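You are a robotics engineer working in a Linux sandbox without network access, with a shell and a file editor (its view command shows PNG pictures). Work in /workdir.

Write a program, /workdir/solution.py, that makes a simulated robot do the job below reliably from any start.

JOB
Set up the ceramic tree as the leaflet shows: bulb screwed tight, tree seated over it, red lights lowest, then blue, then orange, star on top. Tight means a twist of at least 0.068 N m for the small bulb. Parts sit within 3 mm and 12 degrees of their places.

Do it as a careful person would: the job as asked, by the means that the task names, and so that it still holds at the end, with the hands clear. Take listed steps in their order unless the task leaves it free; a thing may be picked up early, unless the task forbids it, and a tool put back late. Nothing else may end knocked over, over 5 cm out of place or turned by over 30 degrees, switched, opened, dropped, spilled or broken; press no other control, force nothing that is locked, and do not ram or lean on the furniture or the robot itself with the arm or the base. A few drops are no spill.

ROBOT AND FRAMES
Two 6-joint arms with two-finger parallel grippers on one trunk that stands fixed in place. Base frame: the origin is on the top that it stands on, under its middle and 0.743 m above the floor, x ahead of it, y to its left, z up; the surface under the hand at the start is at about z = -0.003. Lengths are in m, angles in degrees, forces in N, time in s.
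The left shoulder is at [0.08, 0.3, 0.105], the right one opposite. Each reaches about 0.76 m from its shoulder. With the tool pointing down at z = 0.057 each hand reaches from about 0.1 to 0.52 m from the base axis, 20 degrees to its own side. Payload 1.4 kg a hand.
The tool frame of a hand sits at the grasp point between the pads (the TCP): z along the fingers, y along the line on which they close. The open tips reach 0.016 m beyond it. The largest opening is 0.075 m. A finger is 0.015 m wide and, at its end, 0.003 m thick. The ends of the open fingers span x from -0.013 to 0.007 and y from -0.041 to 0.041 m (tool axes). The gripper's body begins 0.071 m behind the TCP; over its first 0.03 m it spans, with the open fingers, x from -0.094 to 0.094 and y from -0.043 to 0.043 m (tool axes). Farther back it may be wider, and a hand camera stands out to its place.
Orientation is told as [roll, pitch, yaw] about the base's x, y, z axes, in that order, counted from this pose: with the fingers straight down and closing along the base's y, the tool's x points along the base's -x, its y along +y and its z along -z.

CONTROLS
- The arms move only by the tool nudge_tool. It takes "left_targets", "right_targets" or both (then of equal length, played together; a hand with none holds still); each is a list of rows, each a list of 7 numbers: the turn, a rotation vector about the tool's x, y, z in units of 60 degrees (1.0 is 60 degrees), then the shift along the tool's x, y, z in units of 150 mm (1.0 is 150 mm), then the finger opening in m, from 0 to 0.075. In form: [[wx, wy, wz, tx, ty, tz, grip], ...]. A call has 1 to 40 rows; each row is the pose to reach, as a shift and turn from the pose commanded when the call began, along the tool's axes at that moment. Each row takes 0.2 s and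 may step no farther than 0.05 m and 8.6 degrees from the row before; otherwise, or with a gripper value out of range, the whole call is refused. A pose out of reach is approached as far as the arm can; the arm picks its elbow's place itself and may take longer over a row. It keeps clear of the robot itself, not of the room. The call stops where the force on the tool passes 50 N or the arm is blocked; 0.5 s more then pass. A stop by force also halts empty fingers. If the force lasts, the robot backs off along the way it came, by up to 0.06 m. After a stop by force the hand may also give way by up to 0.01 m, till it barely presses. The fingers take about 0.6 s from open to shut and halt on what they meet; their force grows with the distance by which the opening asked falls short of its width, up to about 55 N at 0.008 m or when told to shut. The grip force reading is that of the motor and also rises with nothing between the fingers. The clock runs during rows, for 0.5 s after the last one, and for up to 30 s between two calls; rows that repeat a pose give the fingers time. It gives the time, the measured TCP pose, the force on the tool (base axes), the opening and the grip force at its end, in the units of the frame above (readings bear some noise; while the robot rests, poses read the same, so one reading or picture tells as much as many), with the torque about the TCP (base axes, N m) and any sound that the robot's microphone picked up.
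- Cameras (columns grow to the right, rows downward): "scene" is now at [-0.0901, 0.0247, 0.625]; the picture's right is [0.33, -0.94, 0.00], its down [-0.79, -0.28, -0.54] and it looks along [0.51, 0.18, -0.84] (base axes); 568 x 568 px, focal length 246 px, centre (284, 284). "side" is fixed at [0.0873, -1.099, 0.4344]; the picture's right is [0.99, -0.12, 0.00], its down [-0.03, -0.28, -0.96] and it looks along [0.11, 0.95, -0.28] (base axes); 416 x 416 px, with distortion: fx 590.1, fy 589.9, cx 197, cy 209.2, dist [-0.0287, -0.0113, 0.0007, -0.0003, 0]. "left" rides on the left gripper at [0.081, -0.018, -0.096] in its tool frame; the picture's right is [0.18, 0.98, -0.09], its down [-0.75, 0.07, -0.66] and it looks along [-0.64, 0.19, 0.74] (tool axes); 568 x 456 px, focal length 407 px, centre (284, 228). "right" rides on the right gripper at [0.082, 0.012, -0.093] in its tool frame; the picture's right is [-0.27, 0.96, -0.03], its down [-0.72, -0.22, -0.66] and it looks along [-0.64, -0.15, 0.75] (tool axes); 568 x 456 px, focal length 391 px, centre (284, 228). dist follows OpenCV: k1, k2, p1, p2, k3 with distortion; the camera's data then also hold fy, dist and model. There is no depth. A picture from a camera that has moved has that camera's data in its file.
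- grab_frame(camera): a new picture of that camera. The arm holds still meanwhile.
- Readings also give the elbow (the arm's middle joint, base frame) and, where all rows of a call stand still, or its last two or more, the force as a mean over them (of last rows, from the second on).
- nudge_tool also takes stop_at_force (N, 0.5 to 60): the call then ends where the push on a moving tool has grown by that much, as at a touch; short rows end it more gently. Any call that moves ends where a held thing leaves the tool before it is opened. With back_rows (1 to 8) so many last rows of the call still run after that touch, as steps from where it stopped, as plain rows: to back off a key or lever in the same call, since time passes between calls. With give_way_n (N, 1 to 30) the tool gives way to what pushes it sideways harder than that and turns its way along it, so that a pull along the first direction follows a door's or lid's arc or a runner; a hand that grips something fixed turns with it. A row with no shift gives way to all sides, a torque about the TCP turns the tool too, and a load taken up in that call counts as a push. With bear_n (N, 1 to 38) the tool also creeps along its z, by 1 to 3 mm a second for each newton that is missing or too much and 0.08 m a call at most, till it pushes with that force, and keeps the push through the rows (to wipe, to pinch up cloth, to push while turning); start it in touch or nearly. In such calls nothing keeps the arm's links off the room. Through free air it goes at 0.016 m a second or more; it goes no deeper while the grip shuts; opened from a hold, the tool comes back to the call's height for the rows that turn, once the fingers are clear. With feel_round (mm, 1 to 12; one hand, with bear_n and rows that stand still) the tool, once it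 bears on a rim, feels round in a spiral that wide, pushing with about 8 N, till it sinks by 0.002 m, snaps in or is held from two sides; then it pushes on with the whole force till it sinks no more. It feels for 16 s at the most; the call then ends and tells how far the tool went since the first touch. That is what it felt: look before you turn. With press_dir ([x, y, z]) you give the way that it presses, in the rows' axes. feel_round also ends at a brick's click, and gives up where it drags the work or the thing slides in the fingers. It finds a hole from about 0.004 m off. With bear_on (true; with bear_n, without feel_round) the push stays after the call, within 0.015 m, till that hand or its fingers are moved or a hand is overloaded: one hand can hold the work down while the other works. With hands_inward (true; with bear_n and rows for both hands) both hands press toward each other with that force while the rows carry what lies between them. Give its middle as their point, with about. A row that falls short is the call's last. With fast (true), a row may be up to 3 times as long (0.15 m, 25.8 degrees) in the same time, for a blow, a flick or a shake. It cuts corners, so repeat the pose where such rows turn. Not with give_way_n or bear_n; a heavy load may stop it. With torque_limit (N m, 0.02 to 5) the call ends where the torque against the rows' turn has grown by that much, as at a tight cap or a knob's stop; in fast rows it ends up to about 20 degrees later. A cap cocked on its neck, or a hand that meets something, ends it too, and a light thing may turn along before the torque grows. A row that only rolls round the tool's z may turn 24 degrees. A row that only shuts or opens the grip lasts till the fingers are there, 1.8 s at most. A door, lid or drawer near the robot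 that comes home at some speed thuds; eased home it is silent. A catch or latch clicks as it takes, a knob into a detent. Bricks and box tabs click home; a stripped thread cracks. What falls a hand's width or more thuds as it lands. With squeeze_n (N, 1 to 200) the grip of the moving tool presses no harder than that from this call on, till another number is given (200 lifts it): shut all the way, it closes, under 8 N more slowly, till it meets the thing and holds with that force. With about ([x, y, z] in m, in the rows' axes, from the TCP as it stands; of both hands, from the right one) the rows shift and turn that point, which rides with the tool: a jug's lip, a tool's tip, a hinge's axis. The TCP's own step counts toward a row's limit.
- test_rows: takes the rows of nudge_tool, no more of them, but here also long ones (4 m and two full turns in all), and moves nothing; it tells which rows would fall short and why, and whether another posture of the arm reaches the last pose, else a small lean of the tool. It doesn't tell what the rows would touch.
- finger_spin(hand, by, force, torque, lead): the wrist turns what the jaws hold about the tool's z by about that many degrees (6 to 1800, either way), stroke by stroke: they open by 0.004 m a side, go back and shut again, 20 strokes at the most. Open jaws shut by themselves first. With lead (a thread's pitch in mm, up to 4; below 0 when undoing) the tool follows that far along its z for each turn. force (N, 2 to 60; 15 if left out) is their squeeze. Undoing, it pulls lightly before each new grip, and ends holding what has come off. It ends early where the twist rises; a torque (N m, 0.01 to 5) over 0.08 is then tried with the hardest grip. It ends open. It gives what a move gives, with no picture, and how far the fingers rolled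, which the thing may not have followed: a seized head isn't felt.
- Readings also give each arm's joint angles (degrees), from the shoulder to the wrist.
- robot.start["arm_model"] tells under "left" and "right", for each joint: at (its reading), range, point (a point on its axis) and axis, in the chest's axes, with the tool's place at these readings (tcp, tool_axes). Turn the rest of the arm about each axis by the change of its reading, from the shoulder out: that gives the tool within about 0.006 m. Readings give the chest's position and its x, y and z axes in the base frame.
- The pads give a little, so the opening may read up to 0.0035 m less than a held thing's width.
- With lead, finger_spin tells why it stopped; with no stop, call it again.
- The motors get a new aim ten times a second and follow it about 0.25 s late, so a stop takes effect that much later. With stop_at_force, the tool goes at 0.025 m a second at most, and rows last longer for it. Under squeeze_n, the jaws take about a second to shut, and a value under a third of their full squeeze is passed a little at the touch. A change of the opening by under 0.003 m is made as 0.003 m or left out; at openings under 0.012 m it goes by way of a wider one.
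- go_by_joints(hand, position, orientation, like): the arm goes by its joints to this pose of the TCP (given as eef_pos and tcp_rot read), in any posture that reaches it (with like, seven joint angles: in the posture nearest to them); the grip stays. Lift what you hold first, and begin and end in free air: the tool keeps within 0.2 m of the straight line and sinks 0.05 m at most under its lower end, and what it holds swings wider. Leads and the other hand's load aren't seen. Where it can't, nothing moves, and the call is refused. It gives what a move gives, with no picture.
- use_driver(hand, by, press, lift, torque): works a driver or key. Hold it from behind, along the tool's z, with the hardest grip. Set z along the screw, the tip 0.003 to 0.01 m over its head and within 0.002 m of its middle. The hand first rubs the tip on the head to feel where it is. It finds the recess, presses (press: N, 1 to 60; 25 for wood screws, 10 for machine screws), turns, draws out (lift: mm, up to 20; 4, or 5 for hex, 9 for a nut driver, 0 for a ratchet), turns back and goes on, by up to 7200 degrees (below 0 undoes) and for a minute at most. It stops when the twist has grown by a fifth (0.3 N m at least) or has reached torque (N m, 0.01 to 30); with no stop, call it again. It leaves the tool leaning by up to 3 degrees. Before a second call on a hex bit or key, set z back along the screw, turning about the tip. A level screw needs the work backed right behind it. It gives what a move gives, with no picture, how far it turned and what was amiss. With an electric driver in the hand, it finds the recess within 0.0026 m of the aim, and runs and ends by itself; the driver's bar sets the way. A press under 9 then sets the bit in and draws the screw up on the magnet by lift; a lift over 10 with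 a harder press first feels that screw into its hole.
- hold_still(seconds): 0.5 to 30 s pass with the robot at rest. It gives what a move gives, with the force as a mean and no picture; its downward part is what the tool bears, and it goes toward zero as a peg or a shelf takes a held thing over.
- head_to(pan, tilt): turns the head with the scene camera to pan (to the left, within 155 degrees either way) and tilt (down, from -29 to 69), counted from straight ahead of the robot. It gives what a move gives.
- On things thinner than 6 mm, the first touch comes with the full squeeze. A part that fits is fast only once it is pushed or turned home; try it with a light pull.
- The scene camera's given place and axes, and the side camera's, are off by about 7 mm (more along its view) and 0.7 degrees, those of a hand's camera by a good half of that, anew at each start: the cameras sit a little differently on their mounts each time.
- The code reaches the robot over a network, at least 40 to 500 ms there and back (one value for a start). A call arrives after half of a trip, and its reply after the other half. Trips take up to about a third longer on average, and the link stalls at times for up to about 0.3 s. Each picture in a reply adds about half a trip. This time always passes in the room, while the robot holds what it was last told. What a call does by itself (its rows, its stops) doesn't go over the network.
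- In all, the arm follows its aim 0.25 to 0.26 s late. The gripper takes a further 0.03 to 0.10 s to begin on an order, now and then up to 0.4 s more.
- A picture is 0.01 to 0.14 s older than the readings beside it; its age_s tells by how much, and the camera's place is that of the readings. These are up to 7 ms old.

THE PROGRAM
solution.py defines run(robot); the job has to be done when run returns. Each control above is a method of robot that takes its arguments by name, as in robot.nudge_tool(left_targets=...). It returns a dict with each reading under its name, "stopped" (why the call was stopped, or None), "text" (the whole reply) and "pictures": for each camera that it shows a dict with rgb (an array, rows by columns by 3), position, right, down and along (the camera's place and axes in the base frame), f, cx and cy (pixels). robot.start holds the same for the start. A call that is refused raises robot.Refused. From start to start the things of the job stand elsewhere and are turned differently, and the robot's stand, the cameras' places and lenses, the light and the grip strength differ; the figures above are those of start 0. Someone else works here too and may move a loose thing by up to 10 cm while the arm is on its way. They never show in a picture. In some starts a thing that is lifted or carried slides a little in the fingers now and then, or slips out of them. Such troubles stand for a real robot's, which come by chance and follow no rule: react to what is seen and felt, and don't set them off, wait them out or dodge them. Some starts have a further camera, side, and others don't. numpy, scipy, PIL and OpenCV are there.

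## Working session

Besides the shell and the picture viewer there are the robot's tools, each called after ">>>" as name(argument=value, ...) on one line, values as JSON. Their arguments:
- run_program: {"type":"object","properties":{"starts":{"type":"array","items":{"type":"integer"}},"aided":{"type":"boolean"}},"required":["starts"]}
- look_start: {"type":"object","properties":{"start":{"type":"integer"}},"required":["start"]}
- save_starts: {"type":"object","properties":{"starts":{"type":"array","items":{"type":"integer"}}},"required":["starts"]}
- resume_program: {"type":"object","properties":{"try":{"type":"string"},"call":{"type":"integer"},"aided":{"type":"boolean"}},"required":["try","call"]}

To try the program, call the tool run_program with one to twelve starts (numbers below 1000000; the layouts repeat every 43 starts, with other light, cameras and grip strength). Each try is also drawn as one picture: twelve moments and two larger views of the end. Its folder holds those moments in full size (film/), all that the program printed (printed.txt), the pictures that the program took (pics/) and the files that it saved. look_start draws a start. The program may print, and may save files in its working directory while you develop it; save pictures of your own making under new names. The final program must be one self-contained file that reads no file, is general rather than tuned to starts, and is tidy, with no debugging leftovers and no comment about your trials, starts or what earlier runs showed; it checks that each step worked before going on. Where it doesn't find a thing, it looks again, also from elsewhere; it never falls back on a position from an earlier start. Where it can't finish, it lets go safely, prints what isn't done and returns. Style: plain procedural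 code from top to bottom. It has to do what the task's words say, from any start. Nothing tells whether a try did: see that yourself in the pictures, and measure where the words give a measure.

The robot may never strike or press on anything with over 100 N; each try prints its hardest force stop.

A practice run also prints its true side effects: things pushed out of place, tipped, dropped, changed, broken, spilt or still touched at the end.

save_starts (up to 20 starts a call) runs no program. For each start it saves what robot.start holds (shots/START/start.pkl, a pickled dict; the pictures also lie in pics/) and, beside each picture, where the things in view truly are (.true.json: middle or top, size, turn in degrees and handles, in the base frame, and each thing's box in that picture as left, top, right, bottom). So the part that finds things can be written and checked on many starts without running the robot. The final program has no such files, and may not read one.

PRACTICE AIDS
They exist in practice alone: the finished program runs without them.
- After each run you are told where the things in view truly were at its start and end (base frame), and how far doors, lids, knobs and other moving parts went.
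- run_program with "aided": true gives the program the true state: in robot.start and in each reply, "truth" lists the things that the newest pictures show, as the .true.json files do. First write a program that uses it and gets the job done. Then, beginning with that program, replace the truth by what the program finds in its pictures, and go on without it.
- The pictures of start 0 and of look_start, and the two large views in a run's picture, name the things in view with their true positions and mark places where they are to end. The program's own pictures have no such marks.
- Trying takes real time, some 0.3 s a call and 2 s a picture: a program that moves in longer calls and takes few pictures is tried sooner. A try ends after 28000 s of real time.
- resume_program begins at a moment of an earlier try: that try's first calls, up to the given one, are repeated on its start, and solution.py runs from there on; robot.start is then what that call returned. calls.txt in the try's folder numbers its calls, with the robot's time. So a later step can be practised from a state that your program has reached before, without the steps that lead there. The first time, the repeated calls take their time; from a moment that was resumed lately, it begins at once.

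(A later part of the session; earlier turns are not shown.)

```bash
cd /workdir && cat src/j_find.py src/k_grasp.py
```

```text
# ---------------------------------------------------------------- finding things with the hands' cameras

def best_guess(views, thing, guesses):
    """Gives the thing the guess (carrier, pose, doubt) that the views bear out best; tells how each view went."""
    before, best = (S.x, S.P), None
    for guess in guesses:
        S.x, S.P = before[0].copy(), before[1].copy()
        set_pose(thing, *guess)
        score, verdicts = 0.0, []
        for view in views:
            verdicts.append(track(view, thing))
            if verdicts[-1] is not None:
                score += thing.fit.count * (thing.fit.share - 0.5) - 0.3 * min(thing.fit.surprise, 30)
            if not verdicts[0]:
                break
        if best is None or (bool(verdicts[0]), score) > best[0]:
            best = (bool(verdicts[0]), score), verdicts, S.x, S.P, thing.on, thing.anchor
    _, verdicts, S.x, S.P, thing.on, thing.anchor = best
    return verdicts


def hue_of(rgb):
    """0 for red, 60 for yellow, -120 for blue."""
    return np.arctan2(3 ** 0.5 * (rgb[1] - rgb[2]), 2 * rgb[0] - rgb[1] - rgb[2]) / DEG


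HUES = {"red": (-30, 15), "orange": (15, 36), "star": (30, 65), "blue": (-165, -95), "bulb": (-180, 180)}


def spots_of(view, kind):
    """The pixels of each patch that may be a thing of this kind that isn't known yet."""
    image = cv2.GaussianBlur(view.log @ np.float32(STANDS_OUT[SHAPES[kind][-1].colour]), (0, 0), 1.5)
    rise = cv2.morphologyEx(image, cv2.MORPH_TOPHAT, np.ones((45, 45) if kind in LIGHTS else (75, 75)))
    grounds = [SHAPES[name] for name in (("board",) if kind == "bulb" else LANDMARKS)]
    shapes = [shape for shape in hiders(view) if shape[0] not in grounds]
    if S.leaflet is not None:
        shapes.append((LEAFLET, inv(view.pose) @ S.leaflet, 0))
    rise *= 1 - cv2.dilate(covered(view, shapes), disc(3))
    spots = []
    for level in (0.6, 0.35, 0.2):
        labels, count = ndimage.label(cv2.morphologyEx(np.uint8(rise > level), cv2.MORPH_OPEN, disc(3)))
        for label in range(1, count + 1):
            inside = labels == label
            cloud = np.argwhere(inside)[:, ::-1]
            places = np.array([at_height(view, cloud.mean(0), z) for z in np.arange(0.02, 0.26, 0.02)])
            possible = np.r_[True, gap_at(places[1:], solids_of(the("tree"))) < 0.03]  # on the table or on the tree
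            distance = length(places - view.pose[:3, 3])
            area = len(cloud) * (distance / view.f / MM) ** 2 / (1 if kind in LIGHTS else 3)
            if ((possible & (area > 55) & (area < 560) & (distance < 0.45)).any()
                    and HUES[kind][0] < hue_of(np.median(view.rgb[inside], axis=0)) < HUES[kind][1]
                    and all(length(cloud.mean(0) - other.mean(0)) > 6 for other in spots)):
                spots.append(cloud)
    return spots


def over_board(point, margin=0.0):
    return (np.abs(point_of(inv(pose_of(the("board"))), point))[:2] < BOARD[:2] * MM * size() + margin).all()


def guesses_for(view, kind, cloud):
    """The ways in which a thing may stand or lie, so as to show as this patch."""
    s, middle, poses = size() * MM, shift(0, 0, MIDDLE[kind] * MM), []
    for on_board in (True, False):
        at = at_height(view, cloud.mean(0), (MIDDLE[kind] + 4 * on_board) * s)
        if over_board(at, -0.006) == on_board:
            doubt = doubt_of(np.array([4, 4, 0.6]), np.array([9 - 6 * on_board] * 2 + [10 if kind == "star" else 1]), middle)
            poses += [(shift(*at) @ turn(2, yaw * DEG), doubt) for yaw in range(0, 180, 20 if kind == "star" else 180)]
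        flat = at_height(view, cloud, (GIRTH[kind] + BOARD[2] * on_board) * s)
        if over_board(flat.mean(0), -0.006) == on_board:
            along = heading(np.linalg.eigh(np.cov(flat.T))[1][:, -1])
            doubt = doubt_of(np.array([4, 0.5, 5]), np.array([4, 18, 1]), middle)
            poses += [(shift(*flat.mean(0)) @ turn(2, along + yaw * DEG) @ turn(0, np.pi / 2), doubt)
                      for yaw in range(90, 450, 24 if kind == "star" else 60)]
    return [(None, shift(0, 0, -table_height()) @ T @ shift(0, 0, -MIDDLE[kind] * s), doubt) for T, doubt in poses]


def seated_guesses(view, kind, cloud):
    """The ways in which a thing may sit in a seat, so as to show as this patch."""
    middle, doubt = (0, 0, MIDDLE[kind] * MM), doubt_of(0.7, np.array([3, 3, 10 if kind == "star" else 1]))
    return [(seat.on, seat.anchor @ turn(2, yaw * DEG), doubt) for seat in seats_for(kind)
            if length(cloud - pixels(view, point_of(as_seen(view, seat_pose(seat)), middle))).min() < 6
            for yaw in range(0, 180, 15 if kind == "star" else 180)]


WARM = ("red", "orange")  # these are counted together
WANTED = {"star": 1, "red": 8, "blue": 4, "orange": 8, "bulb": 1}


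def alike(kind):
    return all_of(*WARM) if kind in WARM else all_of(kind)


def missing():
    return [kind for kind, count in WANTED.items() if len(alike(kind)) < count]


def sort_by_hue(light, views):
    """Notes a new light's hue. Once all eight warm ones are known, the four reddest are the red ones."""
    inside = lathe([(2, z) for z in range(16, 32, 3)], count=4) * MM
    colours = [sample(view.rgb, pixels(view, carry(as_seen(view, pose_of(light)), inside))) for view in views]
    light.hue = np.median(hue_of(np.concatenate(colours).T))
    lights = sorted(all_of(*WARM), key=lambda each: each.hue)
    if len(lights) == 8:
        for rank, each in enumerate(lights):
            each.kind = WARM[rank // 4]


def leaning_guesses(view, kind, cloud, others):
    """The ways in which a thing may lean, at the place where this patch and one in another view meet."""
    eye, ray = view.pose[:3, 3], view.pose[:3, :3] @ rays(view, cloud.mean(0))
    meetings = []
    for other in others:
        for patch in other.spots.get(kind, []):
            both = np.c_[ray, -other.pose[:3, :3] @ rays(other, patch.mean(0))]
            far = np.linalg.lstsq(both, other.pose[:3, 3] - eye, rcond=None)[0]
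            meetings.append((length(eye + both @ far - other.pose[:3, 3]), *(eye + ray * far[0] - UP * table_height())))
    miss, x, y, z = min(meetings, default=(1, 0, 0, 0))
    if miss > 3 * MM or not 0 < z < 0.27:
        return []
    doubt = doubt_of(3, np.array([18, 18, 1]), shift(0, 0, MIDDLE[kind] * MM))
    return [(None, shift(x, y, z) @ turn(2, yaw * DEG) @ turn(1, tilt * DEG) @ shift(0, 0, -MIDDLE[kind] * MM * size()), doubt)
            for tilt, step in [(0, 360), (35, 60), (75, 45), (105, 45)] for yaw in range(0, 360, step)]


def find_small(view, earlier):
    """Adds the lights, bulb and star that a view shows together with at least one of the earlier ones."""
    view.spots = {}
    for kind in missing():
        view.spots[kind] = spots_of(view, kind)
        for cloud in view.spots[kind]:
            known = [pixels(view, (as_seen(view, pose_of(thing)) @ middle_of(thing))[:3, 3]) for thing in alike(kind)]
            if kind in missing() and all(length(cloud - uv).min() > 3 for uv in known):
                for guesser in (seated_guesses, guesses_for, functools.partial(leaning_guesses, others=earlier)):
                    if add_small(view, earlier, kind, guesser(view, kind, cloud)):
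                        break


def add_small(view, earlier, kind, guesses):
    """Adds a thing if a view and most of the earlier ones bear out one of the guesses."""
    if not guesses:
        return False
    thing = new_thing(kind, *guesses[0])
    at = spot_on(thing, (0, 0, MIDDLE[kind]))
    others = [other for other in earlier[::-1] if in_picture(other, pixels(other, point_of(inv(other.pose), at)), -40)]
    before = S.x.copy(), S.P.copy()
    verdicts = best_guess([view] + others[:5], thing, guesses) if others else [None]
    on_its_tip = pose_of(thing)[2, 2] < -0.6
    if not verdicts[0] or verdicts.count(True) < max(2, 2 * verdicts.count(False)) or on_its_tip:
        S.x, S.P = before
        forget(thing)
        return False
    if kind in WARM:
        sort_by_hue(thing, itertools.compress([view] + others, verdicts))
    S.log("found", thing.kind, thing.number, float(vars(thing).get("hue", 0)), verdicts, pose_of(thing)[:3, 3] / MM, "tilt", round(angle_between(pose_of(thing)[:3, 2], UP) / DEG))  # DEV
    middle = spot_on(thing, (0, 0, MIDDLE[kind]))
    if over_board(middle):
        ride_on(thing, the("board"))
    elif middle[2] > 0.04 and gap_at(middle, solids_of(the("tree"))) < 0.04:
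        ride_on(thing, the("tree"))
    return True


def survey(middle, radius, most):
    """Looks over a part of the table from all sides, till nothing is missing or for so many views."""
    points = GRID[::5, ::5] + UP * (table_height() + 0.008)
    points = points[(length((points - middle)[..., :2]) < radius) & (points[..., 0] > 0)]
    points += [UP * 0.018 * over_board(point, 0.002) for point in points]
    if length((pose_of(the("tree"))[:3, 3] - middle)[:2]) < radius and the("tree").on:
        points = np.r_[points, marks_of(the("tree")) + UP * 0.015]
    views, earlier = [], []
    try:
        while len(views) < most and len(points) and missing():
            view = keep_view(go_and_look(points, (0.19, 0.28), earlier))
            find_small(view, views)
            views.append(view)
    finally:
        S.spare_slots += [view.slot for view in views]


def marks_of(thing):
    """Points all over a thing, for choosing views of it."""
    if thing.kind == "board":
        points = np.r_[oblong(*BOARD, 2), HOLES]
    elif thing.kind == "tree":
        points = sum(CUPS.values(), [(0, 0, 187), (0, 0, 165)])
    elif thing.kind == "base":
        points = lathe([(61, 8), (25, 38), (8, 43)], count=6)
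    else:
        points = lathe([(3, 0), (GIRTH[thing.kind], MIDDLE[thing.kind]), (3, 1.65 * MIDDLE[thing.kind])], count=4)
    return carry(pose_of(thing), np.array(points) * MM * size())


def settle(thing):
    """Looks at the base, board or tree from close by, till two views agree on how it is turned."""
    period, yaws = {"base": (90, range(-40, 50, 10)), "board": (180, (0, 90, 180, 270)), "tree": (90, [0])}[thing.kind]
    earlier, last = [], None
    for _ in range(6):
        thing.sure = False
        view = go_and_look(marks_of(thing), (0.18, 0.26), earlier, thing, steep=(35, 75), gap=0.035)
        T = shift(*pose_of(thing)[:2, 3], 0) @ turn(2, heading(pose_of(thing)[:, 0]))
        if best_guess([view], thing, [(None, T @ turn(2, yaw * DEG), on_table(8, 5)) for yaw in yaws])[0]:
            yaw = heading(pose_of(thing)[:, 0])
            S.log("settle", thing.kind, view.camera, round(yaw / DEG))  # DEV
            if last is not None and abs(wrap(yaw - last, period * DEG)) < 5 * DEG:
                for each in [thing] + riders(thing):
                    each.sure, each.misses = True, 0
                return
            last = yaw
    forget(thing)


def scan_table(pan):
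    """Looks with the head camera for whichever of leaflet, base, board and tree aren't known."""
    for hand in SIDE:
        park(hand)
    if pan is not None:
        note(S.robot.head_to(pan=pan, tilt=55))
    view = take_picture("scene")
    if S.leaflet is None:
        S.leaflet = find_leaflet(view)
    for thing in filter(is_away, all_of(*LANDMARKS)):
        find_big(view, thing)
    return view


def correct_room(view):
    """Moves the leaflet and the bottles to where they are, now that the big things tell how the head camera sat."""
    back = inv(view.pose)
    for thing in all_of(*LANDMARKS):
        track(view, thing)
    view.pose = view.pose @ small_move(S.x[view.slot])

    def corrected(point):
        return at_height(view, pixels(view, point_of(back, point)), 0)

    for bottle in S.bottles:
        bottle.foot = corrected(bottle.foot)
    if S.leaflet is not None:
        left, right = (corrected(point_of(S.leaflet, (0, y, 0))) for y in (0.2, -0.2))
        S.log("leaflet moved", ((left + right) / 2 - S.leaflet[:3, 3]) / MM, "bottles", np.array([[*b.foot[:2], b.radius] for b in S.bottles]) * 100)  # DEV
        S.leaflet = shift(*(left + right) / 2) @ turn(2, heading(left - right) - np.pi / 2)


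def find_landmarks():
    """Makes sure of the base, board and tree."""
    things = all_of(*LANDMARKS)
    for pan in (15, 35, 0, -30):
        if any(is_away(thing) for thing in things):
            scan_table(pan)
        for thing in things:
            if not (thing.sure or is_away(thing) or is_away(the("tree"))):
                settle(thing)
    for thing in filter(is_away, things):
        raise Trouble("the %s was not found" % thing.kind)


# ---------------------------------------------------------------- choosing how to hold a thing and where to take it
# A hold is the tool's pose in the thing's frame. Costs are in rough units; inf means that it can't be done.

LIFT = {"tree": 0.07, "star": 0.022, "bulb": 0.024, **dict.fromkeys(LIGHTS, 0.022)}  # how far it goes straight up
LENGTH = {"bulb": GLASS[-1][1], **dict.fromkeys(LIGHTS, HEAD[-1][1])}
TO_TAKE, TO_LET_GO = 0.010, 0.006  # how much wider than a thing the fingers open
STAR_SPAN = 44.1  # between its two side points
EXTRA_MOVE, AWKWARD = 2.5, 12


def width_of(kind, hold):
    if kind == "star" and abs(hold[0, 1]) > 0.7:
        return STAR_SPAN * MM * size()
    return (LENGTH[kind] if kind in LENGTH and abs(hold[2, 1]) > 0.7 else 2 * GIRTH[kind]) * MM * size()


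def holds_for(kind):
    """Holds across a thing, with each lean of the tool, and end to end, with their costs."""
    spots = {  # height on the thing, turn about it, x and z of the point between the pads, cost
        "tree": [(176, spin, 0, 5, 0) for spin in range(0, 90, 10)], "bulb": [(32, 0, 0, 8, 0), (32, 0, 0, 11, 0.5)],
        "star": [(41, 0, 0, 7, 0), (46, 0, 0, 10, 0.4), (45.7, 90, 1, 11.5, 3)],
    }.get(kind, [(21, 0, 1, 10, 0), (23, 0, 1, 11.5, 0.3), (25, 0, 1, 12.5, 1.2), (20, 0, -1, 12.5, 0.4), (20, 0, 3, 12.5, 0.4)])
    holds, costs = [], []
    for (height, spin, x, z, cost), lean in itertools.product(spots, range(-130, 131, 10)):
        holds.append(shift(0, 0, height * MM * size()) @ turn(2, spin * DEG) @ turn(1, np.pi + lean * DEG)
                     @ shift(-x * MM, 0, -z * MM))
        end_on = np.exp(-((lean - 38) / 14) ** 2) * (kind in LENGTH)  # the camera would look along its axis
        costs.append(cost + 1.5 * end_on + 0.004 * abs(lean) + 2 * (kind == "bulb" and lean != 0))
    for (x, z, cost), way in itertools.product([(0, 11, 3), (3, 12, 3.5), (-1, 13, 3.7)] * (kind in LENGTH), (1, -1)):
        holds.append(shift(0, 0, LENGTH[kind] * MM * size() / 2) @ turn(0, way * np.pi / 2)
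                     @ shift(-x * MM, 0, -z * MM))
        costs.append(cost)
    return np.array(holds), np.array(costs)


def spins_for(kind, giving):
    """The turns about its own axis that make no difference to a thing."""
    step = {"star": (180, 90), "tree": (90, 90)}.get(kind, (15, 7.5))[giving]
    return turn(2, np.arange(0, 360, step) * DEG)


def work_cost(hand, tools, opening, lift, without, sights):
    """What it costs to go down to, and up from, each pose of the tool, while seeing some points."""
    shape, tools = tools.shape[:-2], tools.reshape(-1, 4, 4)
    raised = shift(0, 0, np.array([0, 0.5, 1]) * lift)[:, None] @ tools
    q = joints_for(hand, raised)
    room = joint_room(hand, q).min(0)
    cost = np.where(room > DEG, 1.5 * np.clip(1 - room / (14 * DEG), 0, 1) ** 2 + 3 * (room < 4 * DEG), np.inf)
    things = things_solids(without)
    for level, solids in [(0, things), (2, things), (1, things), (0, room_solids(hand))]:
        left = np.flatnonzero(np.isfinite(cost))
        if len(left):
            gap = clearance(hand, q[level, left], solids, opening, tip_slack=0.007, far=0.01) / MM
            brushing = (gap < 1.2) * (AWKWARD + 2 * (1.2 - gap))
            cost[left] += np.where(gap > -5, (np.maximum(9 - gap, 0) / 5.5) ** 2 + brushing, np.inf)
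    left = np.flatnonzero(np.isfinite(cost))
    if len(left):
        cost[left] += 1 - in_sight(hand, raised[2, left], sights, opening, things).mean(1)
    return cost.reshape(shape)


def cost_table(kind, T, holds, without, giving):
    """The cost of taking a thing from the pose T, or of giving it up there, by hand, hold and spin."""
    tools = T @ spins_for(kind, giving) @ holds[:, None]
    heights = (165, 187) if kind == "tree" else (13, 16) if giving else (13, 1.5 * MIDDLE[kind])
    sights = carry(T, lathe([(4, z) for z in heights], count=3) * MM * size())
    openings = np.array([width_of(kind, hold) for hold in holds]) + (TO_LET_GO if giving else TO_TAKE)
    table = np.zeros((2,) + tools.shape[:2])
    for (k, hand), opening in itertools.product(enumerate(SIDE), set(openings)):
        table[k, openings == opening] = work_cost(hand, tools[openings == opening], opening, LIFT[kind], without, sights)
    return table


def seat_pose(seat):
    return footing(seat, S.x)


def seats_for(kind):
    """The places where things of this kind belong."""
    if kind in ("bulb", "tree"):
        on, places = the("base"), [(0, 0, 29.5 if kind == "tree" else 36)]
    else:
        on, places = the("tree"), [(x, y, z - STEM[-1][1]) for x, y, z in CUPS.get(kind, [(0, 0, 187)])]
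    return [Record(name=(kind, k), on=on, anchor=shift(*np.array(place) * MM)) for k, place in enumerate(places)]


def free_spots(thing):
    """Places on the table where there is room for a thing."""
    spots = GRID[::3, ::3].reshape(-1, 3)
    spots = spots[(spots[:, 0] > 0.14) & (length(spots) < 0.5) & (length((spots - pose_of(thing)[:3, 3])[:, :2]) < 0.35)]
    solids = things_solids([thing]) + room_solids("left") + room_solids("right")
    return spots[gap_at(spots + UP * (table_height() + 0.01), solids) > (0.09 if thing.kind == "tree" else 0.05)]


def stops_for(thing):
    """Places where a thing can be put down in order to take it anew: holes of the board, free spots on the table."""
    kind, board, stops = thing.kind, the("board"), []
    for x, y, z in {"tree": [], "bulb": [BULB_HOLE], "star": HOLES + [STAR_HOLE]}.get(kind, HOLES):
        if gap_at(spot_on(board, (x, y, z + 10)), things_solids([thing, board])) > 0.016:
            stops.append(Record(name=None, on=board, anchor=shift(x * MM, y * MM, (z - STEM[-1][1]) * MM)))
    lying = shift(0, 0, GIRTH[kind] * MM * size()) @ turn(0, np.pi / 2) @ shift(0, 0, -MIDDLE[kind] * MM)
    for x, y, _ in S.random.permutation(free_spots(thing))[:24]:
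        T = shift(x, y, 0) @ turn(2, S.random.uniform(0, 2 * np.pi))
        stops.append(Record(name=None, on=None, anchor=T if kind == "tree" else T @ lying))
    return stops


def hold_on(thing):
    return inv(pose_of(thing)) @ tool_at(thing.on)


def plan_moves(thing, seats, stops=()):
    """For each seat, the first move on the cheapest way there, by up to two stops."""
    kind = thing.kind
    holds, hold_costs = holds_for(kind)
    if thing.on in SIDE:
        holds, hold_costs = np.r_[holds, [hold_on(thing)]], np.r_[hold_costs, 0]
        taking = np.full((2, len(holds), 1), np.inf)
        taking[list(SIDE).index(thing.on), -1] = 0
    else:
        taking = cost_table(kind, pose_of(thing), holds, [thing], False)
        tools = pose_of(thing) @ spins_for(kind, False) @ holds[:, None]
        for hand, tool in thing.failed:  # what went wrong before is not tried again so soon
            taking[list(SIDE).index(hand)] += 2 * np.exp(-((tools - tool)[..., :3, :3] ** 2).sum((-1, -2)) / 0.8)
    places = list(seats) + list(stops)
    giving = np.array([cost_table(kind, seat_pose(place), holds, [thing], bool(place.name)).min(2) for place in places])
    first = (taking.min(2) + hold_costs + giving).reshape(len(places), -1)
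    step = (giving[:, None] + giving + hold_costs).min((2, 3)) + EXTRA_MOVE
    step[:len(seats)] = np.inf
    np.fill_diagonal(step, 0)
    total = first.min(1)[:, None] + (step[:, :, None] + step).min(1)
    moves = []
    for goal in range(len(seats)):
        place = total[:, goal].argmin()
        hand, hold = divmod(first[place].argmin(), len(holds))
        moves.append(Record(thing=thing, cost=total[place, goal], hand=list(SIDE)[hand], to=places[place],
                            hold=spins_for(kind, False)[taking[hand, hold].argmin()] @ holds[hold], seat=seats[goal]))
    return moves


def share_out(things, seats):
    """Straight moves that give each thing a seat of its own as cheaply as can be, the cheapest first."""
    moves = [plan_moves(thing, seats) for thing in things]
    costs = np.array([[min(move.cost, 7 + 0.001 * min(move.cost, 99)) for move in row] for row in moves])
    chosen = [moves[i][j] for i, j in zip(*linear_sum_assignment(costs))]
    return sorted(chosen, key=lambda move: min(move.cost, 7) + 2 * move.thing.tries)


def taking_cost(thing, without=()):
    holds, hold_costs = holds_for(thing.kind)
    return (cost_table(thing.kind, pose_of(thing), holds, [thing, *without], False).min((0, 2)) + hold_costs).min()


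def apart(a, b):
    """The level distance between two poses."""
    return length((a - b)[:2, 3])


def move_aside(thing, other, distance):
    """The cheapest move that takes a thing this far from another one."""
    stops = [stop for stop in stops_for(thing) if apart(seat_pose(stop), pose_of(other)) > distance
             and apart(seat_pose(stop), pose_of(the("base"))) > 0.15]
    moves = plan_moves(thing, stops) if stops else []
    return min(moves, key=lambda move: move.cost + EXTRA_MOVE * (move.to.on is None), default=Record(cost=np.inf))


def next_move(things, seats):
    """The next move toward filling the seats; where none is good, one that makes room."""
    moves = []
    for move in share_out(things, seats):
        if move.cost > 4.5:
            move = plan_moves(move.thing, [move.seat], stops_for(move.thing))[0]
        if move.cost < AWKWARD:
            return move
        moves.append(move)
    for thing in things if things[0].on not in SIDE else ():
        reach = {other: 0.2 if other.kind == "tree" else 0.08 for other in all_of(*ORDER)
                 if other is not thing and other.on in (None, the("board"))}
        near = sorted((other for other in reach if apart(pose_of(other), pose_of(thing)) < reach[other]),
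                      key=lambda other: apart(pose_of(other), pose_of(thing)) / reach[other])
        if taking_cost(thing, near) < taking_cost(thing) - EXTRA_MOVE:
            for other in near:
                move = move_aside(other, thing, reach[other])
                if move.cost < AWKWARD:
                    return move
    return min(moves, key=lambda move: move.cost)


FINGERTIP = np.array([0.0015, 0, 0.014])


def best_push(thing):
    """The cost, the hand, the tool's first pose and the shift by which to push a thing out of a tight place."""
    middle, balls = spot_on(thing, (0, 0, MIDDLE[thing.kind])), balls_of(thing.kind, pose_of(thing))
    ground = table_height() + BOARD[2] * MM * size() * over_board(middle)
    walls = things_solids([thing] + [the("board")] * int(over_board(middle))) + room_solids("left") + room_solids("right")
    tools = (turn(2, np.arange(0, 360, 20) * DEG)[:, None, None] @ turn(0, np.array([-25, 0, 25]) * DEG)[:, None]
             @ turn(1, np.arange(130, 231, 20) * DEG)).reshape(-1, 4, 4) @ shift(*-FINGERTIP)
    tools = shift(0, 0, ground + 0.002 - (carry(tools, FINGER_BALLS[:, :3])[..., 2] - FINGER_BALLS[:, 3]).min(1)) @ tools
    anchor, pose, best = thing.anchor, pose_of(thing), (np.inf,)
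    for way in turn(2, heading(pose[:, 2]) + np.arange(0, 360, 30) * DEG)[:, :3, 0]:
        back = ((middle - balls[:, :3]) @ way + balls[:, 3]).max() + 0.011
        first = shift(*(middle - back * way)[:2], 0) @ tools
        gaps = [(gap_at(balls[:, :3] + k * 0.01 * way, walls) - balls[:, 3]).min() for k in range(6)]
        for far in (far for far in (2, 5) if min(gaps[:far + 1]) > min(gaps[0], 0) - 0.002):
            thing.anchor = anchor @ shift(*far * 0.01 * way @ pose[:3, :3])
            after, thing.anchor = min(taking_cost(thing), 40) + S.random.uniform(0, 2), anchor
            for hand in SIDE:
                cost = after + sum(work_cost(hand, shift(*way * step) @ first, 0.003, 0.022, [thing], middle[None])
                                   for step in (0, far * 0.01 + 0.008)) / 2
                if cost.min() < best[0]:
                    best = cost.min(), hand, first[cost.argmin()], way * (far * 0.01 + 0.008)
    S.log("best push", best[0])  # DEV
    return best


def move_for_tree():
    """Seats the tree, but first takes away what would then be hard to get at under its branches."""
    tree, seat = the("tree"), seats_for("tree")[0]
    near = [thing for thing in all_of("star", *LIGHTS) if apart(pose_of(thing), seat_pose(seat)) < 0.15]
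    if tree.on is None:
        before, tree.on, tree.anchor = tree.anchor, seat.on, seat.anchor
        hemmed_in = [thing for thing in near if taking_cost(thing) > 3]
        tree.on, tree.anchor = None, before
        for thing in hemmed_in:
            move = move_aside(thing, seat.on, 0.15)
            if move.cost < AWKWARD:
                return move
    return next_move([tree], [seat])
```

```bash
cd /workdir && cat src/l_skills.py
```

```text
# ---------------------------------------------------------------- taking and putting

def glide(hand, goal, free=True, pace=0.2):
    """Takes the tool slowly along a straight line."""
    now = tool_at(hand)
    move = move_size(inv(now) @ goal)
    shares = np.linspace(0, 1, int(length(move[:3]) / 0.012) + 2)[1:, None]
    way = joints_for(hand, now @ small_move(shares * move))
    if (joint_room(hand, way) < -1.5 * DEG).any():
        raise Trouble("the %s hand can't reach" % hand)
    if not follow(hand, list(way), free=free, pace=pace):
        raise Trouble("the %s hand was stopped" % hand)


def standoff(hand, T):
    """A roomy pose near T, with a free straight line between the two."""
    arm = S.arm[hand]
    ways = unit(np.r_[[UP, UP / 2 - T[:3, 2]], lathe([(0.7, 1), (1, 0.3)], count=8)])
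    poses = shift(*(ways[:, None] * np.array([0, 0.008, 0.016, 0.027, 0.04])[:, None]).T) @ T
    q = joints_for(hand, poses)
    gap = clearance(hand, np.nan_to_num(q).reshape(-1, 6), all_solids(hand), max(arm.opening, arm.grip), load_of(hand))
    gap = np.where(joint_room(hand, q) > 2 * DEG, gap.reshape(q.shape[:2]), -1)
    worth = np.minimum(gap, 0.022) - 0.03 * length((poses - T)[..., :3, 3]) - 0.03 * length((poses - T)[..., :2, 3])
    worth[1:][np.minimum.accumulate(gap[1:]) < min(gap[0, 0] - 0.0005, 0.006)] = -2
    return poses[np.unravel_index(worth.argmax(), worth.shape)]


def views_of(hand, thing):
    """Looks with a hand, and with the other one if that is watching; tells what each made of the thing."""
    return [look(eye, thing).shown[thing] for eye in (OTHER[hand], hand) if eye == hand or S.arm[eye].busy]


def confirm(hand, thing):
    """Looks, and makes sure that the pictures don't speak against the thing being where it should be."""
    if thing.on == hand and not is_holding(hand, thing):
        raise Trouble("the %s has left the fingers" % thing.kind)
    verdicts = views_of(hand, thing)
    if False in verdicts and True not in verdicts:
        raise Trouble("the %s is not seen where it was" % thing.kind)


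def is_holding(hand, thing):
    return S.arm[hand].width > width_of(thing.kind, hold_on(thing)) - 0.0065


def roomy(hand, thing, T, least):
    """The widest opening that leaves the fingers as much room outside as inside, at and above the pose T."""
    spare, gaps = np.arange(least, 0.024, 0.003), []
    openings = np.minimum(width_of(thing.kind, inv(pose_of(thing)) @ T) + spare, 0.075)
    solids = things_solids([thing]) + room_solids(hand) + [box(shift(0, 0, table_height() - 1), (2, 2, 1))]
    for opening in openings:
        balls = hand_balls(hand, opening)
        at = carry(shift(0, 0, np.array([0, 0.011, 0.022])) @ T, balls[:, :3]).reshape(-1, 3)
        gaps.append([(distance_to(solid, at) - np.tile(balls[:, 3], 3)).min() for solid in solids])
    return openings[(gaps >= np.minimum(np.array(gaps[0]) - 0.0007, spare[:, None] / 2)).all(1).cumprod().sum() - 1]


SQUEEZE = {"tree": 45, "bulb": 14}


def take(hand, thing, hold):
    """Goes down round a thing, with its eye on it, and grips it."""
    kind, width = thing.kind, width_of(thing.kind, hold)
    planned, pads = pose_of(thing) @ hold, (0, 0, 0.011)

    def goal(lift):
        off = miss_of(planned, pose_of(thing) @ hold, pads)
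        if length(off[:3]) > 0.012 or angle_between(pose_of(thing)[:3, 2], (planned @ inv(hold))[:3, 2]) > 12 * DEG:
            raise Trouble("the %s has moved" % kind)
        return shift(*off[:3] + UP * lift) @ planned

    thing.taken_from = pose_of(thing)
    set_grip(hand, roomy(hand, thing, planned, TO_TAKE))
    travel(hand, joints_for(hand, standoff(hand, goal(0.022))))
    confirm(hand, thing)
    glide(hand, goal(0.022))
    confirm(hand, thing)
    for lift, within in [(0.008, (1.5, 1.5, 2.5)), (0, (1.3, 1.3, 1))]:
        edge_to(hand, goal(lift), pads, np.array(within), 2.5, 3)
        confirm(hand, thing)
    edge_to(hand, goal(0), pads, np.array([1.6, 1.6, 1.2]), 3, 2)
    S.log("take", kind, thing.number, "miss", miss_of(tool_at(hand), goal(0), pads) / U6)  # DEV
    if length(miss_of(tool_at(hand), goal(0), pads)[:3]) > 0.0045:
        raise Trouble("the fingers don't get round the %s" % kind)
    set_grip(hand, 0, squeeze_n=SQUEEZE.get(kind, 20))
    S.log("  width", S.arm[hand].width / MM, width / MM, "force", S.reply[hand + "_gripper_force"])  # DEV
    if not -0.0065 < S.arm[hand].width - width < 0.003:
        set_grip(hand, width + TO_TAKE)
        raise Trouble("the fingers did not get hold of the %s" % kind)
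    pinch(hand, thing)
    if kind == "tree":
        S.arm[hand].weight, start = 5.0, tool_at(hand)
        for lift in (0.018, 0.03):
            glide(hand, shift(0, 0, lift) @ start)
    lift_off(hand, LIFT[kind] - 0.03 * (kind == "tree"))
    confirm(hand, thing)


def pinch(hand, thing):
    """Notes that a thing now rides on a hand, squarely between the pads."""
    jog(thing.on)
    ride_on(thing, hand)
    pads = inv(thing.anchor) @ shift(0, 0, 0.011)
    unsettle(thing, doubt_of(np.array([0.5, 2, 0.5]), np.array([3, 2, 3]), scaled(pads, 1 / size())))
    x = with_changes()
    T = inv(tool_at(hand, x=x)) @ pose_of(thing, x)
    if abs(pads[2, 1]) < 0.7:
        assume_zero(np.c_[point_of(T, (0, 0, pads[2, 3]))[:, 1], T[:, 1, 2]], [0.25 * MM, 1.2 * DEG])
    S.arm[hand].opening = width_of(thing.kind, pads)


def jog(thing, amount=40):
    """Notes that a big thing, and what it stands on, may have been pushed a little."""
    if thing in S.things:
        unsettle(thing, amount * wobble(thing))
        jog(thing.on, amount)


def lift_off(hand, height):
    """Straight up, then away to where there is room."""
    for share in (1, 0.6, 0.3):
        if joint_room(hand, joints_for(hand, shift(0, 0, share * height) @ tool_at(hand))) > -DEG:
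            glide(hand, shift(0, 0, share * height) @ tool_at(hand), False, 0.12)
            break
    glide(hand, standoff(hand, tool_at(hand)))


def unload(hand):
    """Stops bearing a weight, or pressing down."""
    arm = S.arm[hand]
    if arm.weight:
        arm.weight = 0.0
        send(hand, [arm.joints], pace=0.15)


def let_go(hand, thing, carrier):
    unload(hand)
    ride_on(thing, carrier)
    set_grip(hand, roomy(hand, thing, tool_at(hand), TO_LET_GO))


def post_watch(hand, goals, points, target):
    """Brings the other hand's camera to where it sees some points while this hand works at the goals."""
    arm, other, big = S.arm[hand], OTHER[hand], target.kind == "tree"
    arm.busy = [arm.joints] + list(joints_for(hand, np.array(goals)))
    own_view = ((goals[-1] @ mount_of(hand))[:3, 3], np.full(len(points), not big))
    try:
        go_and_look(points, (0.16, 0.38), [own_view], target, steep=(10, 50), gap=0.018)
        S.arm[other].busy = [S.arm[other].joints]
    except Trouble as e:
        S.log("no watch", e)  # DEV
        park(other)
    finally:
        arm.busy = []


SIDESTEPS = [(0, 0), (0, 0), (2.5, 0), (-2.5, 0), (5, 0), (-5, 0), (0, 2.5), (0, -2.5)]  # mm toward the camera, and across


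def bring(hand, thing, place, steps):
    """Brings a held thing over its place and down by steps (height, allowed miss sideways), looking at each.

    Where it lands on the rim, it tries again a little to the side."""
    kind = thing.kind
    costs = cost_table(kind, seat_pose(place), hold_on(thing)[None], [thing], True)[list(SIDE).index(hand), 0]
    if not np.isfinite(costs.min()):
        raise Trouble("the %s can't be put there as it is held" % kind)
    spin = spins_for(kind, True)[costs.argmin()]
    lead = (0, 0, 0) if seat_pose(place)[2, 2] > 0.5 else (0, 0, MIDDLE[kind] * MM * size())

    def goal(lift, aside=0):
        return shift(*UP * lift + aside) @ seat_pose(place) @ spin @ hold_on(thing)

    def check():
        confirm(hand, thing)
        if place.on and place.on.misses > 1:
            raise Trouble("the %s is not seen where it was" % place.on.kind)

    def goes_in(aside):
        for k, (lift, within) in enumerate(steps):
            allowed = np.array([within, within, max(1.5, lift / 15)])
            for attempt in range(3):
                edge_to(hand, goal(lift * MM, aside), point_of(inv(hold_on(thing)), lead), allowed, 2.5, 3, free=k == 0)
                check()
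                miss = miss_of(tool_at(hand), goal(lift * MM, aside), point_of(inv(hold_on(thing)), lead))[:3] / MM
                S.log("  bring", kind, lift, miss, "slip", move_size(inv(thing.anchor) @ inv(hold_on(thing))) / U6, np.array(S.reply[hand + "_force"]), S.arm[hand].weight or "")  # DEV
                guided = k >= len(steps) - 2 and length(miss) < 6  # by now the place itself holds it sideways
                if length((miss / allowed)[2 * guided:]) < 1.4:
                    break
                if attempt and miss[2] < -1.5 * allowed[2] or attempt == 2 and length(miss / allowed) > 2.2:
                    return guided and kind not in STEPS and lift - miss[2] < 5.5  # a stem that is half in slides home
        return True

    travel(hand, joints_for(hand, standoff(hand, goal(LIFT[kind]))))
    to_camera = (goal(0) @ mount_of(hand) - seat_pose(place))[:3, 3]
    unsure = kind == "tree" or angle_between(to_camera, UP) > 48 * DEG or thing.tries
    for tried, (x, y) in enumerate(SIDESTEPS if place.on and kind != "tree" else SIDESTEPS[:2]):
        if place.on and tried == (not unsure):
            points = lathe([(61, -20), (70, 25)], count=8) if kind == "tree" else lathe([(4, 13), (4, 23)], count=4)
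            post_watch(hand, [goal(LIFT[kind]), goal(0), goal(0.015)], carry(seat_pose(place), points * MM * size()), thing)
        check()
        glide(hand, goal(LIFT[kind]))
        check()
        if goes_in(point_of(turn(2, heading(to_camera)), (x * MM, y * MM, 0))):
            return spin
        S.log("RIM", tried)  # DEV
        glide(hand, shift(0, 0, (goal(LIFT[kind]) - tool_at(hand))[2, 3]) @ tool_at(hand), False, 0.12)
    raise Trouble("the %s does not go into its place" % kind)


STEPS = {"tree": [(60, 3), (35, 3), (13, 1.2), (5, 1.5), (0, 2)], "bulb": [(10, 1), (4, 1.5), (0, 2)]}


def put(hand, thing, place):
    """Puts a held thing in its place, and checks that it stays there."""
    kind = thing.kind
    steps = STEPS.get(kind, [(15, 0.8), (8, 1.3), (1.5, 1.6)]) if place.on else [(8, 3), (1.5 * (kind != "tree"), 4)]
    spin = bring(hand, thing, place, steps)
    if kind in STEPS and place.on:
        glide(hand, shift(0, 0, -0.003) @ tool_at(hand), False)
    let_go(hand, thing, place.on)
    jog(place.on)
    if kind == "tree":
        doubt = doubt_of(1.5, np.array([0.7, 0.7, 3]))
    else:
        doubt = doubt_of(np.array([0.5, 0.5, 1.5]), 4) if place.on else doubt_of(2, 5, middle_of(thing))
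    set_pose(thing, place.on, place.anchor @ spin, doubt)
    thing.checked = not place.name
    views_of(hand, thing)
    lift_off(hand, 0.022)
    confirm(hand, thing)
    S.arm[OTHER[hand]].busy = []
    S.log("put", kind, move_size(inv(seat_pose(place) @ spin) @ pose_of(thing)) / U6)  # DEV


def put_aside(hand, thing):
    """Sets a held thing down on the table, without relying on how exactly it sits in the fingers."""
    spots, load, S.at_work = free_spots(thing), load_of(hand), (hand, thing)
    if not len(spots):
        raise Trouble("there is no room for the %s on the table" % thing.kind)
    if thing.kind == "tree":
        low = hold_on(thing)
    else:
        low = shift(0, 0, max((load[:, 2] + load[:, 3]).max(), 0.024)) @ turn(1, np.pi)
    tools = shift(*(spots + UP * table_height()).T)[:, None] @ turn(2, np.arange(0, 360, 20) * DEG) @ low
    cost = work_cost(hand, tools, S.arm[hand].opening + TO_TAKE, 0.03, [thing], spots[:1])
    cost += 8 * length(spots - thing.taken_from[:3, 3])[:, None]
    cost += 40 * np.maximum(0.18 - length(spots - pose_of(the("base"))[:3, 3]), 0)[:, None]
    T = tools[np.unravel_index(cost.argmin(), cost.shape)]
    S.log("put aside", thing.kind, T[:3, 3] / MM, cost.min())  # DEV
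    travel(hand, joints_for(hand, shift(0, 0, 0.03) @ T))
    glide(hand, T, False, 0.12)
    let_go(hand, thing, None)
    lift_off(hand, 0.04)
    S.at_work = None


def push(thing, hand, T, way):
    """Pushes a thing with the shut fingers to where it is easier to take."""
    S.at_work, planned = (hand, thing), spot_on(thing, (0, 0, MIDDLE[thing.kind]))
    S.log("push", thing.kind, thing.number, hand, way / MM)  # DEV

    def goal(lift):
        return shift(*np.clip(spot_on(thing, (0, 0, MIDDLE[thing.kind])) - planned, -0.008, 0.008) + UP * lift) @ T

    set_grip(hand, 0.003)
    travel(hand, joints_for(hand, standoff(hand, goal(0.022))))
    confirm(hand, thing)
    glide(hand, goal(0.022))
    for lift in (0.008, 0):
        confirm(hand, thing)
        edge_to(hand, goal(lift), FINGERTIP, np.array([1.5, 1.5, 1]), 2.5, 3)
    start = goal(0)
    thing.misses = MISSES
    for end in (way, way - 0.005 * unit(way)):
        glide(hand, shift(*end) @ start, False, 0.06)
    lift_off(hand, 0.03)
    S.at_work = None
    lose(thing)


def carry_out(move):
    hand, thing, S.inspected = move.hand, move.thing, False
    S.log("move", thing.kind, thing.number, hand, move.to.name, "cost", move.cost, "lean", round(wrap(np.arctan2(-move.hold[2, 0], move.hold[2, 2]) - np.pi) / DEG))  # DEV
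    S.at_work = hand, thing
    if thing.on != hand:
        thing.failed.append((hand, pose_of(thing) @ move.hold))  # until it is done
        take(hand, thing, move.hold)
    put(hand, thing, move.to)
    S.at_work, thing.failed = None, thing.failed[:-1]


# ---------------------------------------------------------------- screwing the bulb in

TIGHT = 0.068  # N m
HOME, PITCH = 29.3, 2.8  # the height of the bulb's foot on the base when it is home, and its thread's pitch (mm)


def bulb_height():
    return (inv(pose_of(the("base"))) @ pose_of(the("bulb")))[2, 3] / MM / size()


def over_bulb(yaw, lift=0.0):
    """Tool poses that grip the bulb from above, on the socket's axis."""
    x, y, z = spot_on(the("base"), (0, 0, np.clip(bulb_height(), HOME, 37) + MIDDLE["bulb"]))
    return shift(x, y, z + 0.008 + lift) @ turn(2, yaw) @ turn(1, np.pi)


def best_swing():
    """The hand, and the falling yaws of its tool, for the longest free stroke round the bulb."""
    yaws, best = np.arange(360, -150, -7.5) * DEG, (0, None, None)
    for hand in SIDE:
        cost = work_cost(hand, over_bulb(yaws), 0.038, 0.025, [the("bulb")], marks_of(the("base")))
        cost += S.random.uniform(0, the("bulb").tries)
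        for first, count in itertools.product(range(48), range(5, 22)):
            worth = count / (2 + cost[first:first + count].max())
            if worth > best[0]:
                best = worth, hand, yaws[first:first + count]
    if not best[0]:
        raise Trouble("no hand has room to turn the bulb")
    return best[1:]


def twist_on(hand, count):
    return np.mean([note(S.robot.hold_still(seconds=0.5))[hand + "_ft_torque"][2] for _ in range(count)])


def screw_in():
    """Turns the bulb stroke by stroke with a light grip that slips on it, then harder, till the twist is enough.

    The hand presses down meanwhile, so that the base stays where it is."""
    bulb, base = the("bulb"), the("base")
    hand, yaws = best_swing()
    S.at_work = hand, bulb
    opening = 2 * GIRTH["bulb"] * MM * size() + 0.013

    def swing(angles, press=0.0):
        S.arm[hand].weight = -press
        if not follow(hand, list(joints_for(hand, over_bulb(angles, -0.002 * bool(press)))), free=not press, still=2):
            raise Trouble("the hand was stopped while it turned")

    def release():
        unload(hand)
        set_grip(hand, opening)

    set_grip(hand, opening)
    travel(hand, joints_for(hand, standoff(hand, over_bulb(yaws[0], 0.025))))
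    confirm(hand, bulb)
    glide(hand, over_bulb(yaws[0], 0.025))
    confirm(hand, bulb)
    glide(hand, over_bulb(yaws[0]))
    swing(yaws[:4])
    idle = twist_on(hand, 8)  # what the wrist's own friction shows as
    swing(yaws[3::-1])
    squeeze, turned, hard = 6.0, 0.0, False
    for _ in range(40):
        confirm(hand, bulb)
        to_go = (bulb_height() - HOME) / PITCH * 360
        stroke = yaws[:5 if hard else int(np.clip(to_go + 40, 60, 150) / 7.5) + 1]
        edge_to(hand, over_bulb(yaws[0]), (0, 0, 0.008), np.array([1, 1, 2]), 2, 3)
        set_grip(hand, 0, squeeze_n=squeeze)
        swing(stroke, min(0.7 * squeeze, 15))
        twist = twist_on(hand, 2) - idle
        if twist > 0.04 or hard:
            twist = twist_on(hand, 8) - idle
        S.log("   ", np.array(S.reply[hand + "_force"]), miss_of(tool_at(hand), over_bulb(stroke[-1]), (0, 0, 0)) / U6)  # DEV
        release()
        jog(base, 400)
        unsettle(bulb, doubt_of(np.array([0.2, 0.2, 1]), 1))
        confirm(hand, bulb)
        turned += stroke[0] - stroke[-1]
        S.log("stroke", round(turned / DEG), "squeeze", squeeze, "twist", twist, "idle", idle, "height", bulb_height())  # DEV
        if twist > TIGHT + 0.05 and bulb_height() < HOME + 3:
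            S.tight = True
            break
        if twist > TIGHT + 0.05:  # it binds before it is down: back out and start the thread anew
            set_grip(hand, 0, squeeze_n=squeeze + 8)
            swing(stroke[::-1], 5.0)
            release()
        else:
            swing(stroke[::-1])
        hard = twist > 0.04
        squeeze = min(1.4 * max(squeeze, 8), 28) if hard else 6 + 4 * (to_go < 250) + 3 * (turned > 1200 * DEG)
    if not S.tight:
        raise Trouble("the bulb does not get tight")
    base.sure = False  # it may have turned with the bulb
    lift_off(hand, 0.03)
    S.at_work = None
```

```bash
cd /workdir && cat src/z_run.py; head -42 dev_rec.py
```

```text
# ---------------------------------------------------------------- the job

def get_ready():
    """Lifts both hands straight out of the work, measures how their cameras sit, and looks over the table."""
    first_view = take_picture("scene")
    for hand in SIDE:
        reset_aim(hand)
        raised = S.arm[hand].joints + np.array([0, -25, -3, 0, 0, 0]) * DEG
        raised[3] = 86 * DEG
        follow(hand, [raised, parked(hand)], pace=0.7)
        for opening in (0.04, 0.075):
            set_grip(hand, opening)
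            find_fingers(hand)
    S.overview = keep_view(scan_table(None))
    find_bottles(S.overview)
    find_bottles(first_view)
    find_bottles(scan_table(-25))


def learn_arm(hand):
    """Looks at the big things from a few postures, so that the filter knows the arm's faults before it works."""
    for kinds in (LANDMARKS, ["base"], ["board"]):
        points = np.concatenate([marks_of(the(kind)) for kind in kinds])
        with contextlib.suppress(Trouble):
            go_and_look(points, (0.19, 0.28), [], hands=[hand], gap=0.04)


def sits_in(thing, seat):
    """Whether a thing is within 3 mm and 12 degrees of a seat."""
    T = inv(seat_pose(seat)) @ pose_of(thing)
    if thing.kind == "bulb":  # anywhere along its thread
        T[2, 3] -= np.clip(T[2, 3], -0.009, 0.002)
    turned = abs(wrap(heading(T[:, 0]), np.pi / 2)) if thing.kind in ("star", "tree") else 0
    return thing.on not in SIDE and length(T[:3, 3]) < 0.003 and np.hypot(angle_between(T[:3, 2], UP), turned) < 12 * DEG


def still_to_do(kind):
    """The things of a kind that are in no seat, and the seats that are empty."""
    things, seats = all_of(kind), seats_for(kind)
    return ([thing for thing in things if not any(sits_in(thing, seat) for seat in seats)],
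            [seat for seat in seats if not any(sits_in(thing, seat) for thing in things)])


def lose(thing):
    """Gives up a thing's place, so that it is searched for anew."""
    S.log("lost", thing.kind, thing.number)  # DEV
    if thing.kind in LANDMARKS:
        for hand in SIDE:
            park(hand)
    else:
        middle = spot_on(thing, (0, 0, MIDDLE[thing.kind]))
        S.lost_at.append(middle)
        if thing.on in all_of("tree", "base"):  # it may still be there, so the arms go on keeping clear of it
            S.ghosts.append((thing.kind, rod(middle, middle, MIDDLE[thing.kind] * MM)))
    forget(thing)


def check_on(thing):
    """Looks at a thing from other sides; it counts as lost unless two views show it."""
    tree, earlier, shown = the("tree"), [], 0
    thing.checked, thing.misses = True, 0
    if thing.kind in LANDMARKS and not (tree.on and thing in (tree, tree.on)):
        return lose(thing)
    unsettle(thing, 400 * wobble(thing) + doubt_of(2, 2, middle_of(thing)) * (thing is tree))
    while len(earlier) < 3 + shown and shown < 2:
        shown += bool(go_and_look(marks_of(thing), (0.16, 0.24), earlier, thing, steep=(25, 75)).shown[thing])
    S.log("check_on", thing.kind, thing.number, shown, len(earlier))  # DEV
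    if shown < 2 and not riders(thing) and not (thing.kind == "bulb" and S.tight):
        lose(thing)
    thing.misses = 0


def search():
    """Looks for missing things: where one was lost, round the board, then all over the table."""
    for place in S.lost_at[::-1]:
        survey(place, 0.14, 7)
    survey(pose_of(the("board"))[:3, 3], 0.17, 3 if S.lost_at else 10)
    S.lost_at = []
    survey(np.array([0.3, 0, 0]), 0.5, 30)
    S.ghosts = [ghost for ghost in S.ghosts if ghost[0] in missing()]


def inspect():
    """Looks round the tree till each light and the star has been seen once more."""
    unseen, earlier = all_of("star", *LIGHTS), []
    points = np.array([spot_on(thing, (0, 0, 1.8 * MIDDLE[thing.kind])) for thing in unseen])
    while unseen and len(earlier) < 5:
        shown = go_and_look(points, (0.17, 0.26), earlier, steep=(25, 80)).shown
        unseen = [thing for thing in unseen if not shown[thing]]
    S.log("inspect", len(earlier), [thing.number for thing in unseen])  # DEV
    for thing in unseen:
        check_on(thing)
    S.inspected = True


def recover():
    """After a mishap: gets the hand clear, and finds out what has become of the thing that it worked on."""
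    hand, thing = S.at_work
    arm, S.at_work = S.arm[hand], None
    thing.tries += 1
    if thing.on == hand and not is_holding(hand, thing):
        ride_on(thing, None)
    if thing.on == hand:
        unsettle(thing, 200 * wobble(thing))
    else:
        thing.misses = MISSES
        unload(hand)
        if arm.grip == 0:
            set_grip(hand, max(arm.width + TO_TAKE, 0.022))
    try:
        lift_off(hand, LIFT[thing.kind] if thing.on == hand else 0.022)
    finally:
        S.arm[OTHER[hand]].busy = []


MISSES = 3  # so many pictures in a row against a thing's place call for a closer look


def take_stock():
    """Finds all things at first, and later those that aren't where they were."""
    for thing in all_of(*LANDMARKS):
        if thing.misses >= MISSES:
            check_on(thing)
    find_landmarks()
    for thing in list(S.things):
        if thing.misses >= MISSES and thing.kind not in LANDMARKS:
            check_on(thing)
    if not S.surveyed:
        correct_room(S.overview)
        for hand in SIDE:
            learn_arm(hand)
    if S.lost_at or not S.surveyed:
        S.surveyed = True
        search()


def go_on_with(thing):
    """After a mishap with a thing that is still held: tries once more to seat it, or sets it down to begin anew."""
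    seats = still_to_do(thing.kind)[1]
    due = next(kind for kind in ORDER if still_to_do(kind)[1])
    if thing.kind == due != "tree" and thing.tries % 3 and thing.misses < MISSES and seats[0].on.misses < 2:
        move = next_move([thing], seats)
        if move.cost < AWKWARD:
            return carry_out(move)
    put_aside(thing.on, thing)
    thing.misses = MISSES
    the("base").sure &= thing.kind != "tree"


def get_on_with(move):
    """Carries out a move, unless its thing lies in so tight a place that it is better pushed out first."""
    thing, cost = move.thing, move.cost + 5 * min(move.thing.tries, 2)
    if cost > 1.5 * AWKWARD and spot_on(thing, (0, 0, MIDDLE[thing.kind]))[2] < table_height() + 0.03:
        push_cost, *how = best_push(thing)
        if push_cost < cost - EXTRA_MOVE:
            return push(thing, *how)
    if not np.isfinite(cost):
        lose(thing)
        raise Trouble("no way was found to take the %s to its place" % thing.kind)
    carry_out(move)


def do_next():
    """Does the next piece of the job; False if there is none that can be done."""
    for thing in riders("left") + riders("right"):
        go_on_with(thing)
        return True
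    take_stock()
    for kind in ORDER:
        loose, seats = still_to_do(kind)
        doubtful = [thing for thing in loose if not thing.checked]
        if doubtful:
            check_on(doubtful[0])
        elif seats and loose:
            get_on_with(move_for_tree() if kind == "tree" else next_move(loose, seats))
        elif seats:
            search()
            return bool(still_to_do(kind)[0])
        elif kind == "bulb" and not S.tight:
            screw_in()
        else:
            continue
        return True
    if S.inspected:
        return False
    inspect()
    return True


def finish():
    """Sets down what is held, takes the hands away, and tells what isn't done."""
    for hand in SIDE:
        with contextlib.suppress(Trouble):
            for thing in riders(hand):
                put_aside(hand, thing)
    for hand in SIDE:
        with contextlib.suppress(Trouble):
            park(hand)
    undone = ["%d x %s not in place" % (len(still_to_do(kind)[1]), kind) for kind in ORDER if still_to_do(kind)[1]]
    undone += ["bulb not tight"] * (not S.tight)
    print("Not done: " + ", ".join(undone) if undone else "The tree is set up.")


def run(robot):
    begin(robot)
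    get_ready()
    mishaps = 0
    for _ in range(110):
        S.snap("next")  # DEV
        try:
            if S.at_work:
                recover()
            if mishaps == 9 or not do_next():
                break
            mishaps = 0
        except Exception as trouble:
            S.log("TROUBLE", trouble if isinstance(trouble, Trouble) else traceback.format_exc())  # DEV
            print("Mishap:", trouble)
            mishaps = min(mishaps + 1, 9)
    finish()


import pickle,time,traceback,os
class Rec:
    def __init__(s,r): s.r=r; s.log=[]; s.start=r.start; s.Refused=r.Refused; s.n=0; s.t=0; s.truth=r.start.get('truth'); s.pics=0
    def put(s,x):
        with open('rec.bin','ab') as f: pickle.dump(x,f)
    def __getattr__(s,n):
        def f(**k):
            s.n+=1
            try: o=getattr(s.r,n)(**k)
            except s.r.Refused as e: s.put((n,k,str(e))); raise
            c=dict(o)
            if c.get('pictures'): c['pictures']={a:{x:(cv2.imencode('.png',np.asarray(y))[1] if x=='rgb' else y) for x,y in p.items()} for a,p in o['pictures'].items()}; s.pics+=1
            s.put((n,k,c)); s.t=o.get('time',s.t) or s.t
            if o.get('truth') and n=='grab_frame': s.truth=o['truth']
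            if o.get('stopped') or n=='finger_spin' or 'out of reach' in o['text'] or 'sound' in o['text'].lower() or 'heard' in o['text'].lower(): _log('!!',n,o.get('stopped'),'|'.join(l for l in o['text'].split('\n') if not l.startswith(('left_','right_','chest','head ','time')))[:400])
            return o
        return f
def _fmt(a):
    if isinstance(a,np.ndarray): return str(np.round(a,1).tolist()).replace(' ','')
    if isinstance(a,float): return '%.3g'%a
    return str(a)
def _log(*a):
    with open('log.txt','a') as f: f.write('%d %.0fs p%d '%(REC.n,REC.t,REC.pics)+' '.join(_fmt(x) for x in a)+'\n')
def _plain(o,seen):
    if isinstance(o,Record):
        if id(o) not in seen: seen[id(o)]=d={'__rec':1}; d.update({k:_plain(v,seen) for k,v in vars(o).items() if k not in ('robot','log','snap','fits','fit','dbg','numbers','reply','shown','drawn','spots','overview') or (k=='log' and o is not S)})
        return seen[id(o)]
    if isinstance(o,dict): return {k:_plain(v,seen) for k,v in o.items()}
    if isinstance(o,(list,tuple)): return type(o)(_plain(v,seen) for v in o)
    return o
def _back(o,seen):
    if isinstance(o,dict) and '__rec' in o:
        if id(o) not in seen: seen[id(o)]=r=Record(); vars(r).update({k:_back(v,seen) for k,v in o.items() if k!='__rec'})
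        return seen[id(o)]
    if isinstance(o,dict): return {k:_back(v,seen) for k,v in o.items()}
    if isinstance(o,(list,tuple)): return type(o)(_back(v,seen) for v in o)
    return o
def _snap(name):
    _log('SNAP',name); d=_plain(S,{})
    for a in d['arm'].values(): a['view']={**a['view'],'rgb':np.zeros(a['view']['rgb'].shape[:2]+(0,)),'log':None}
```

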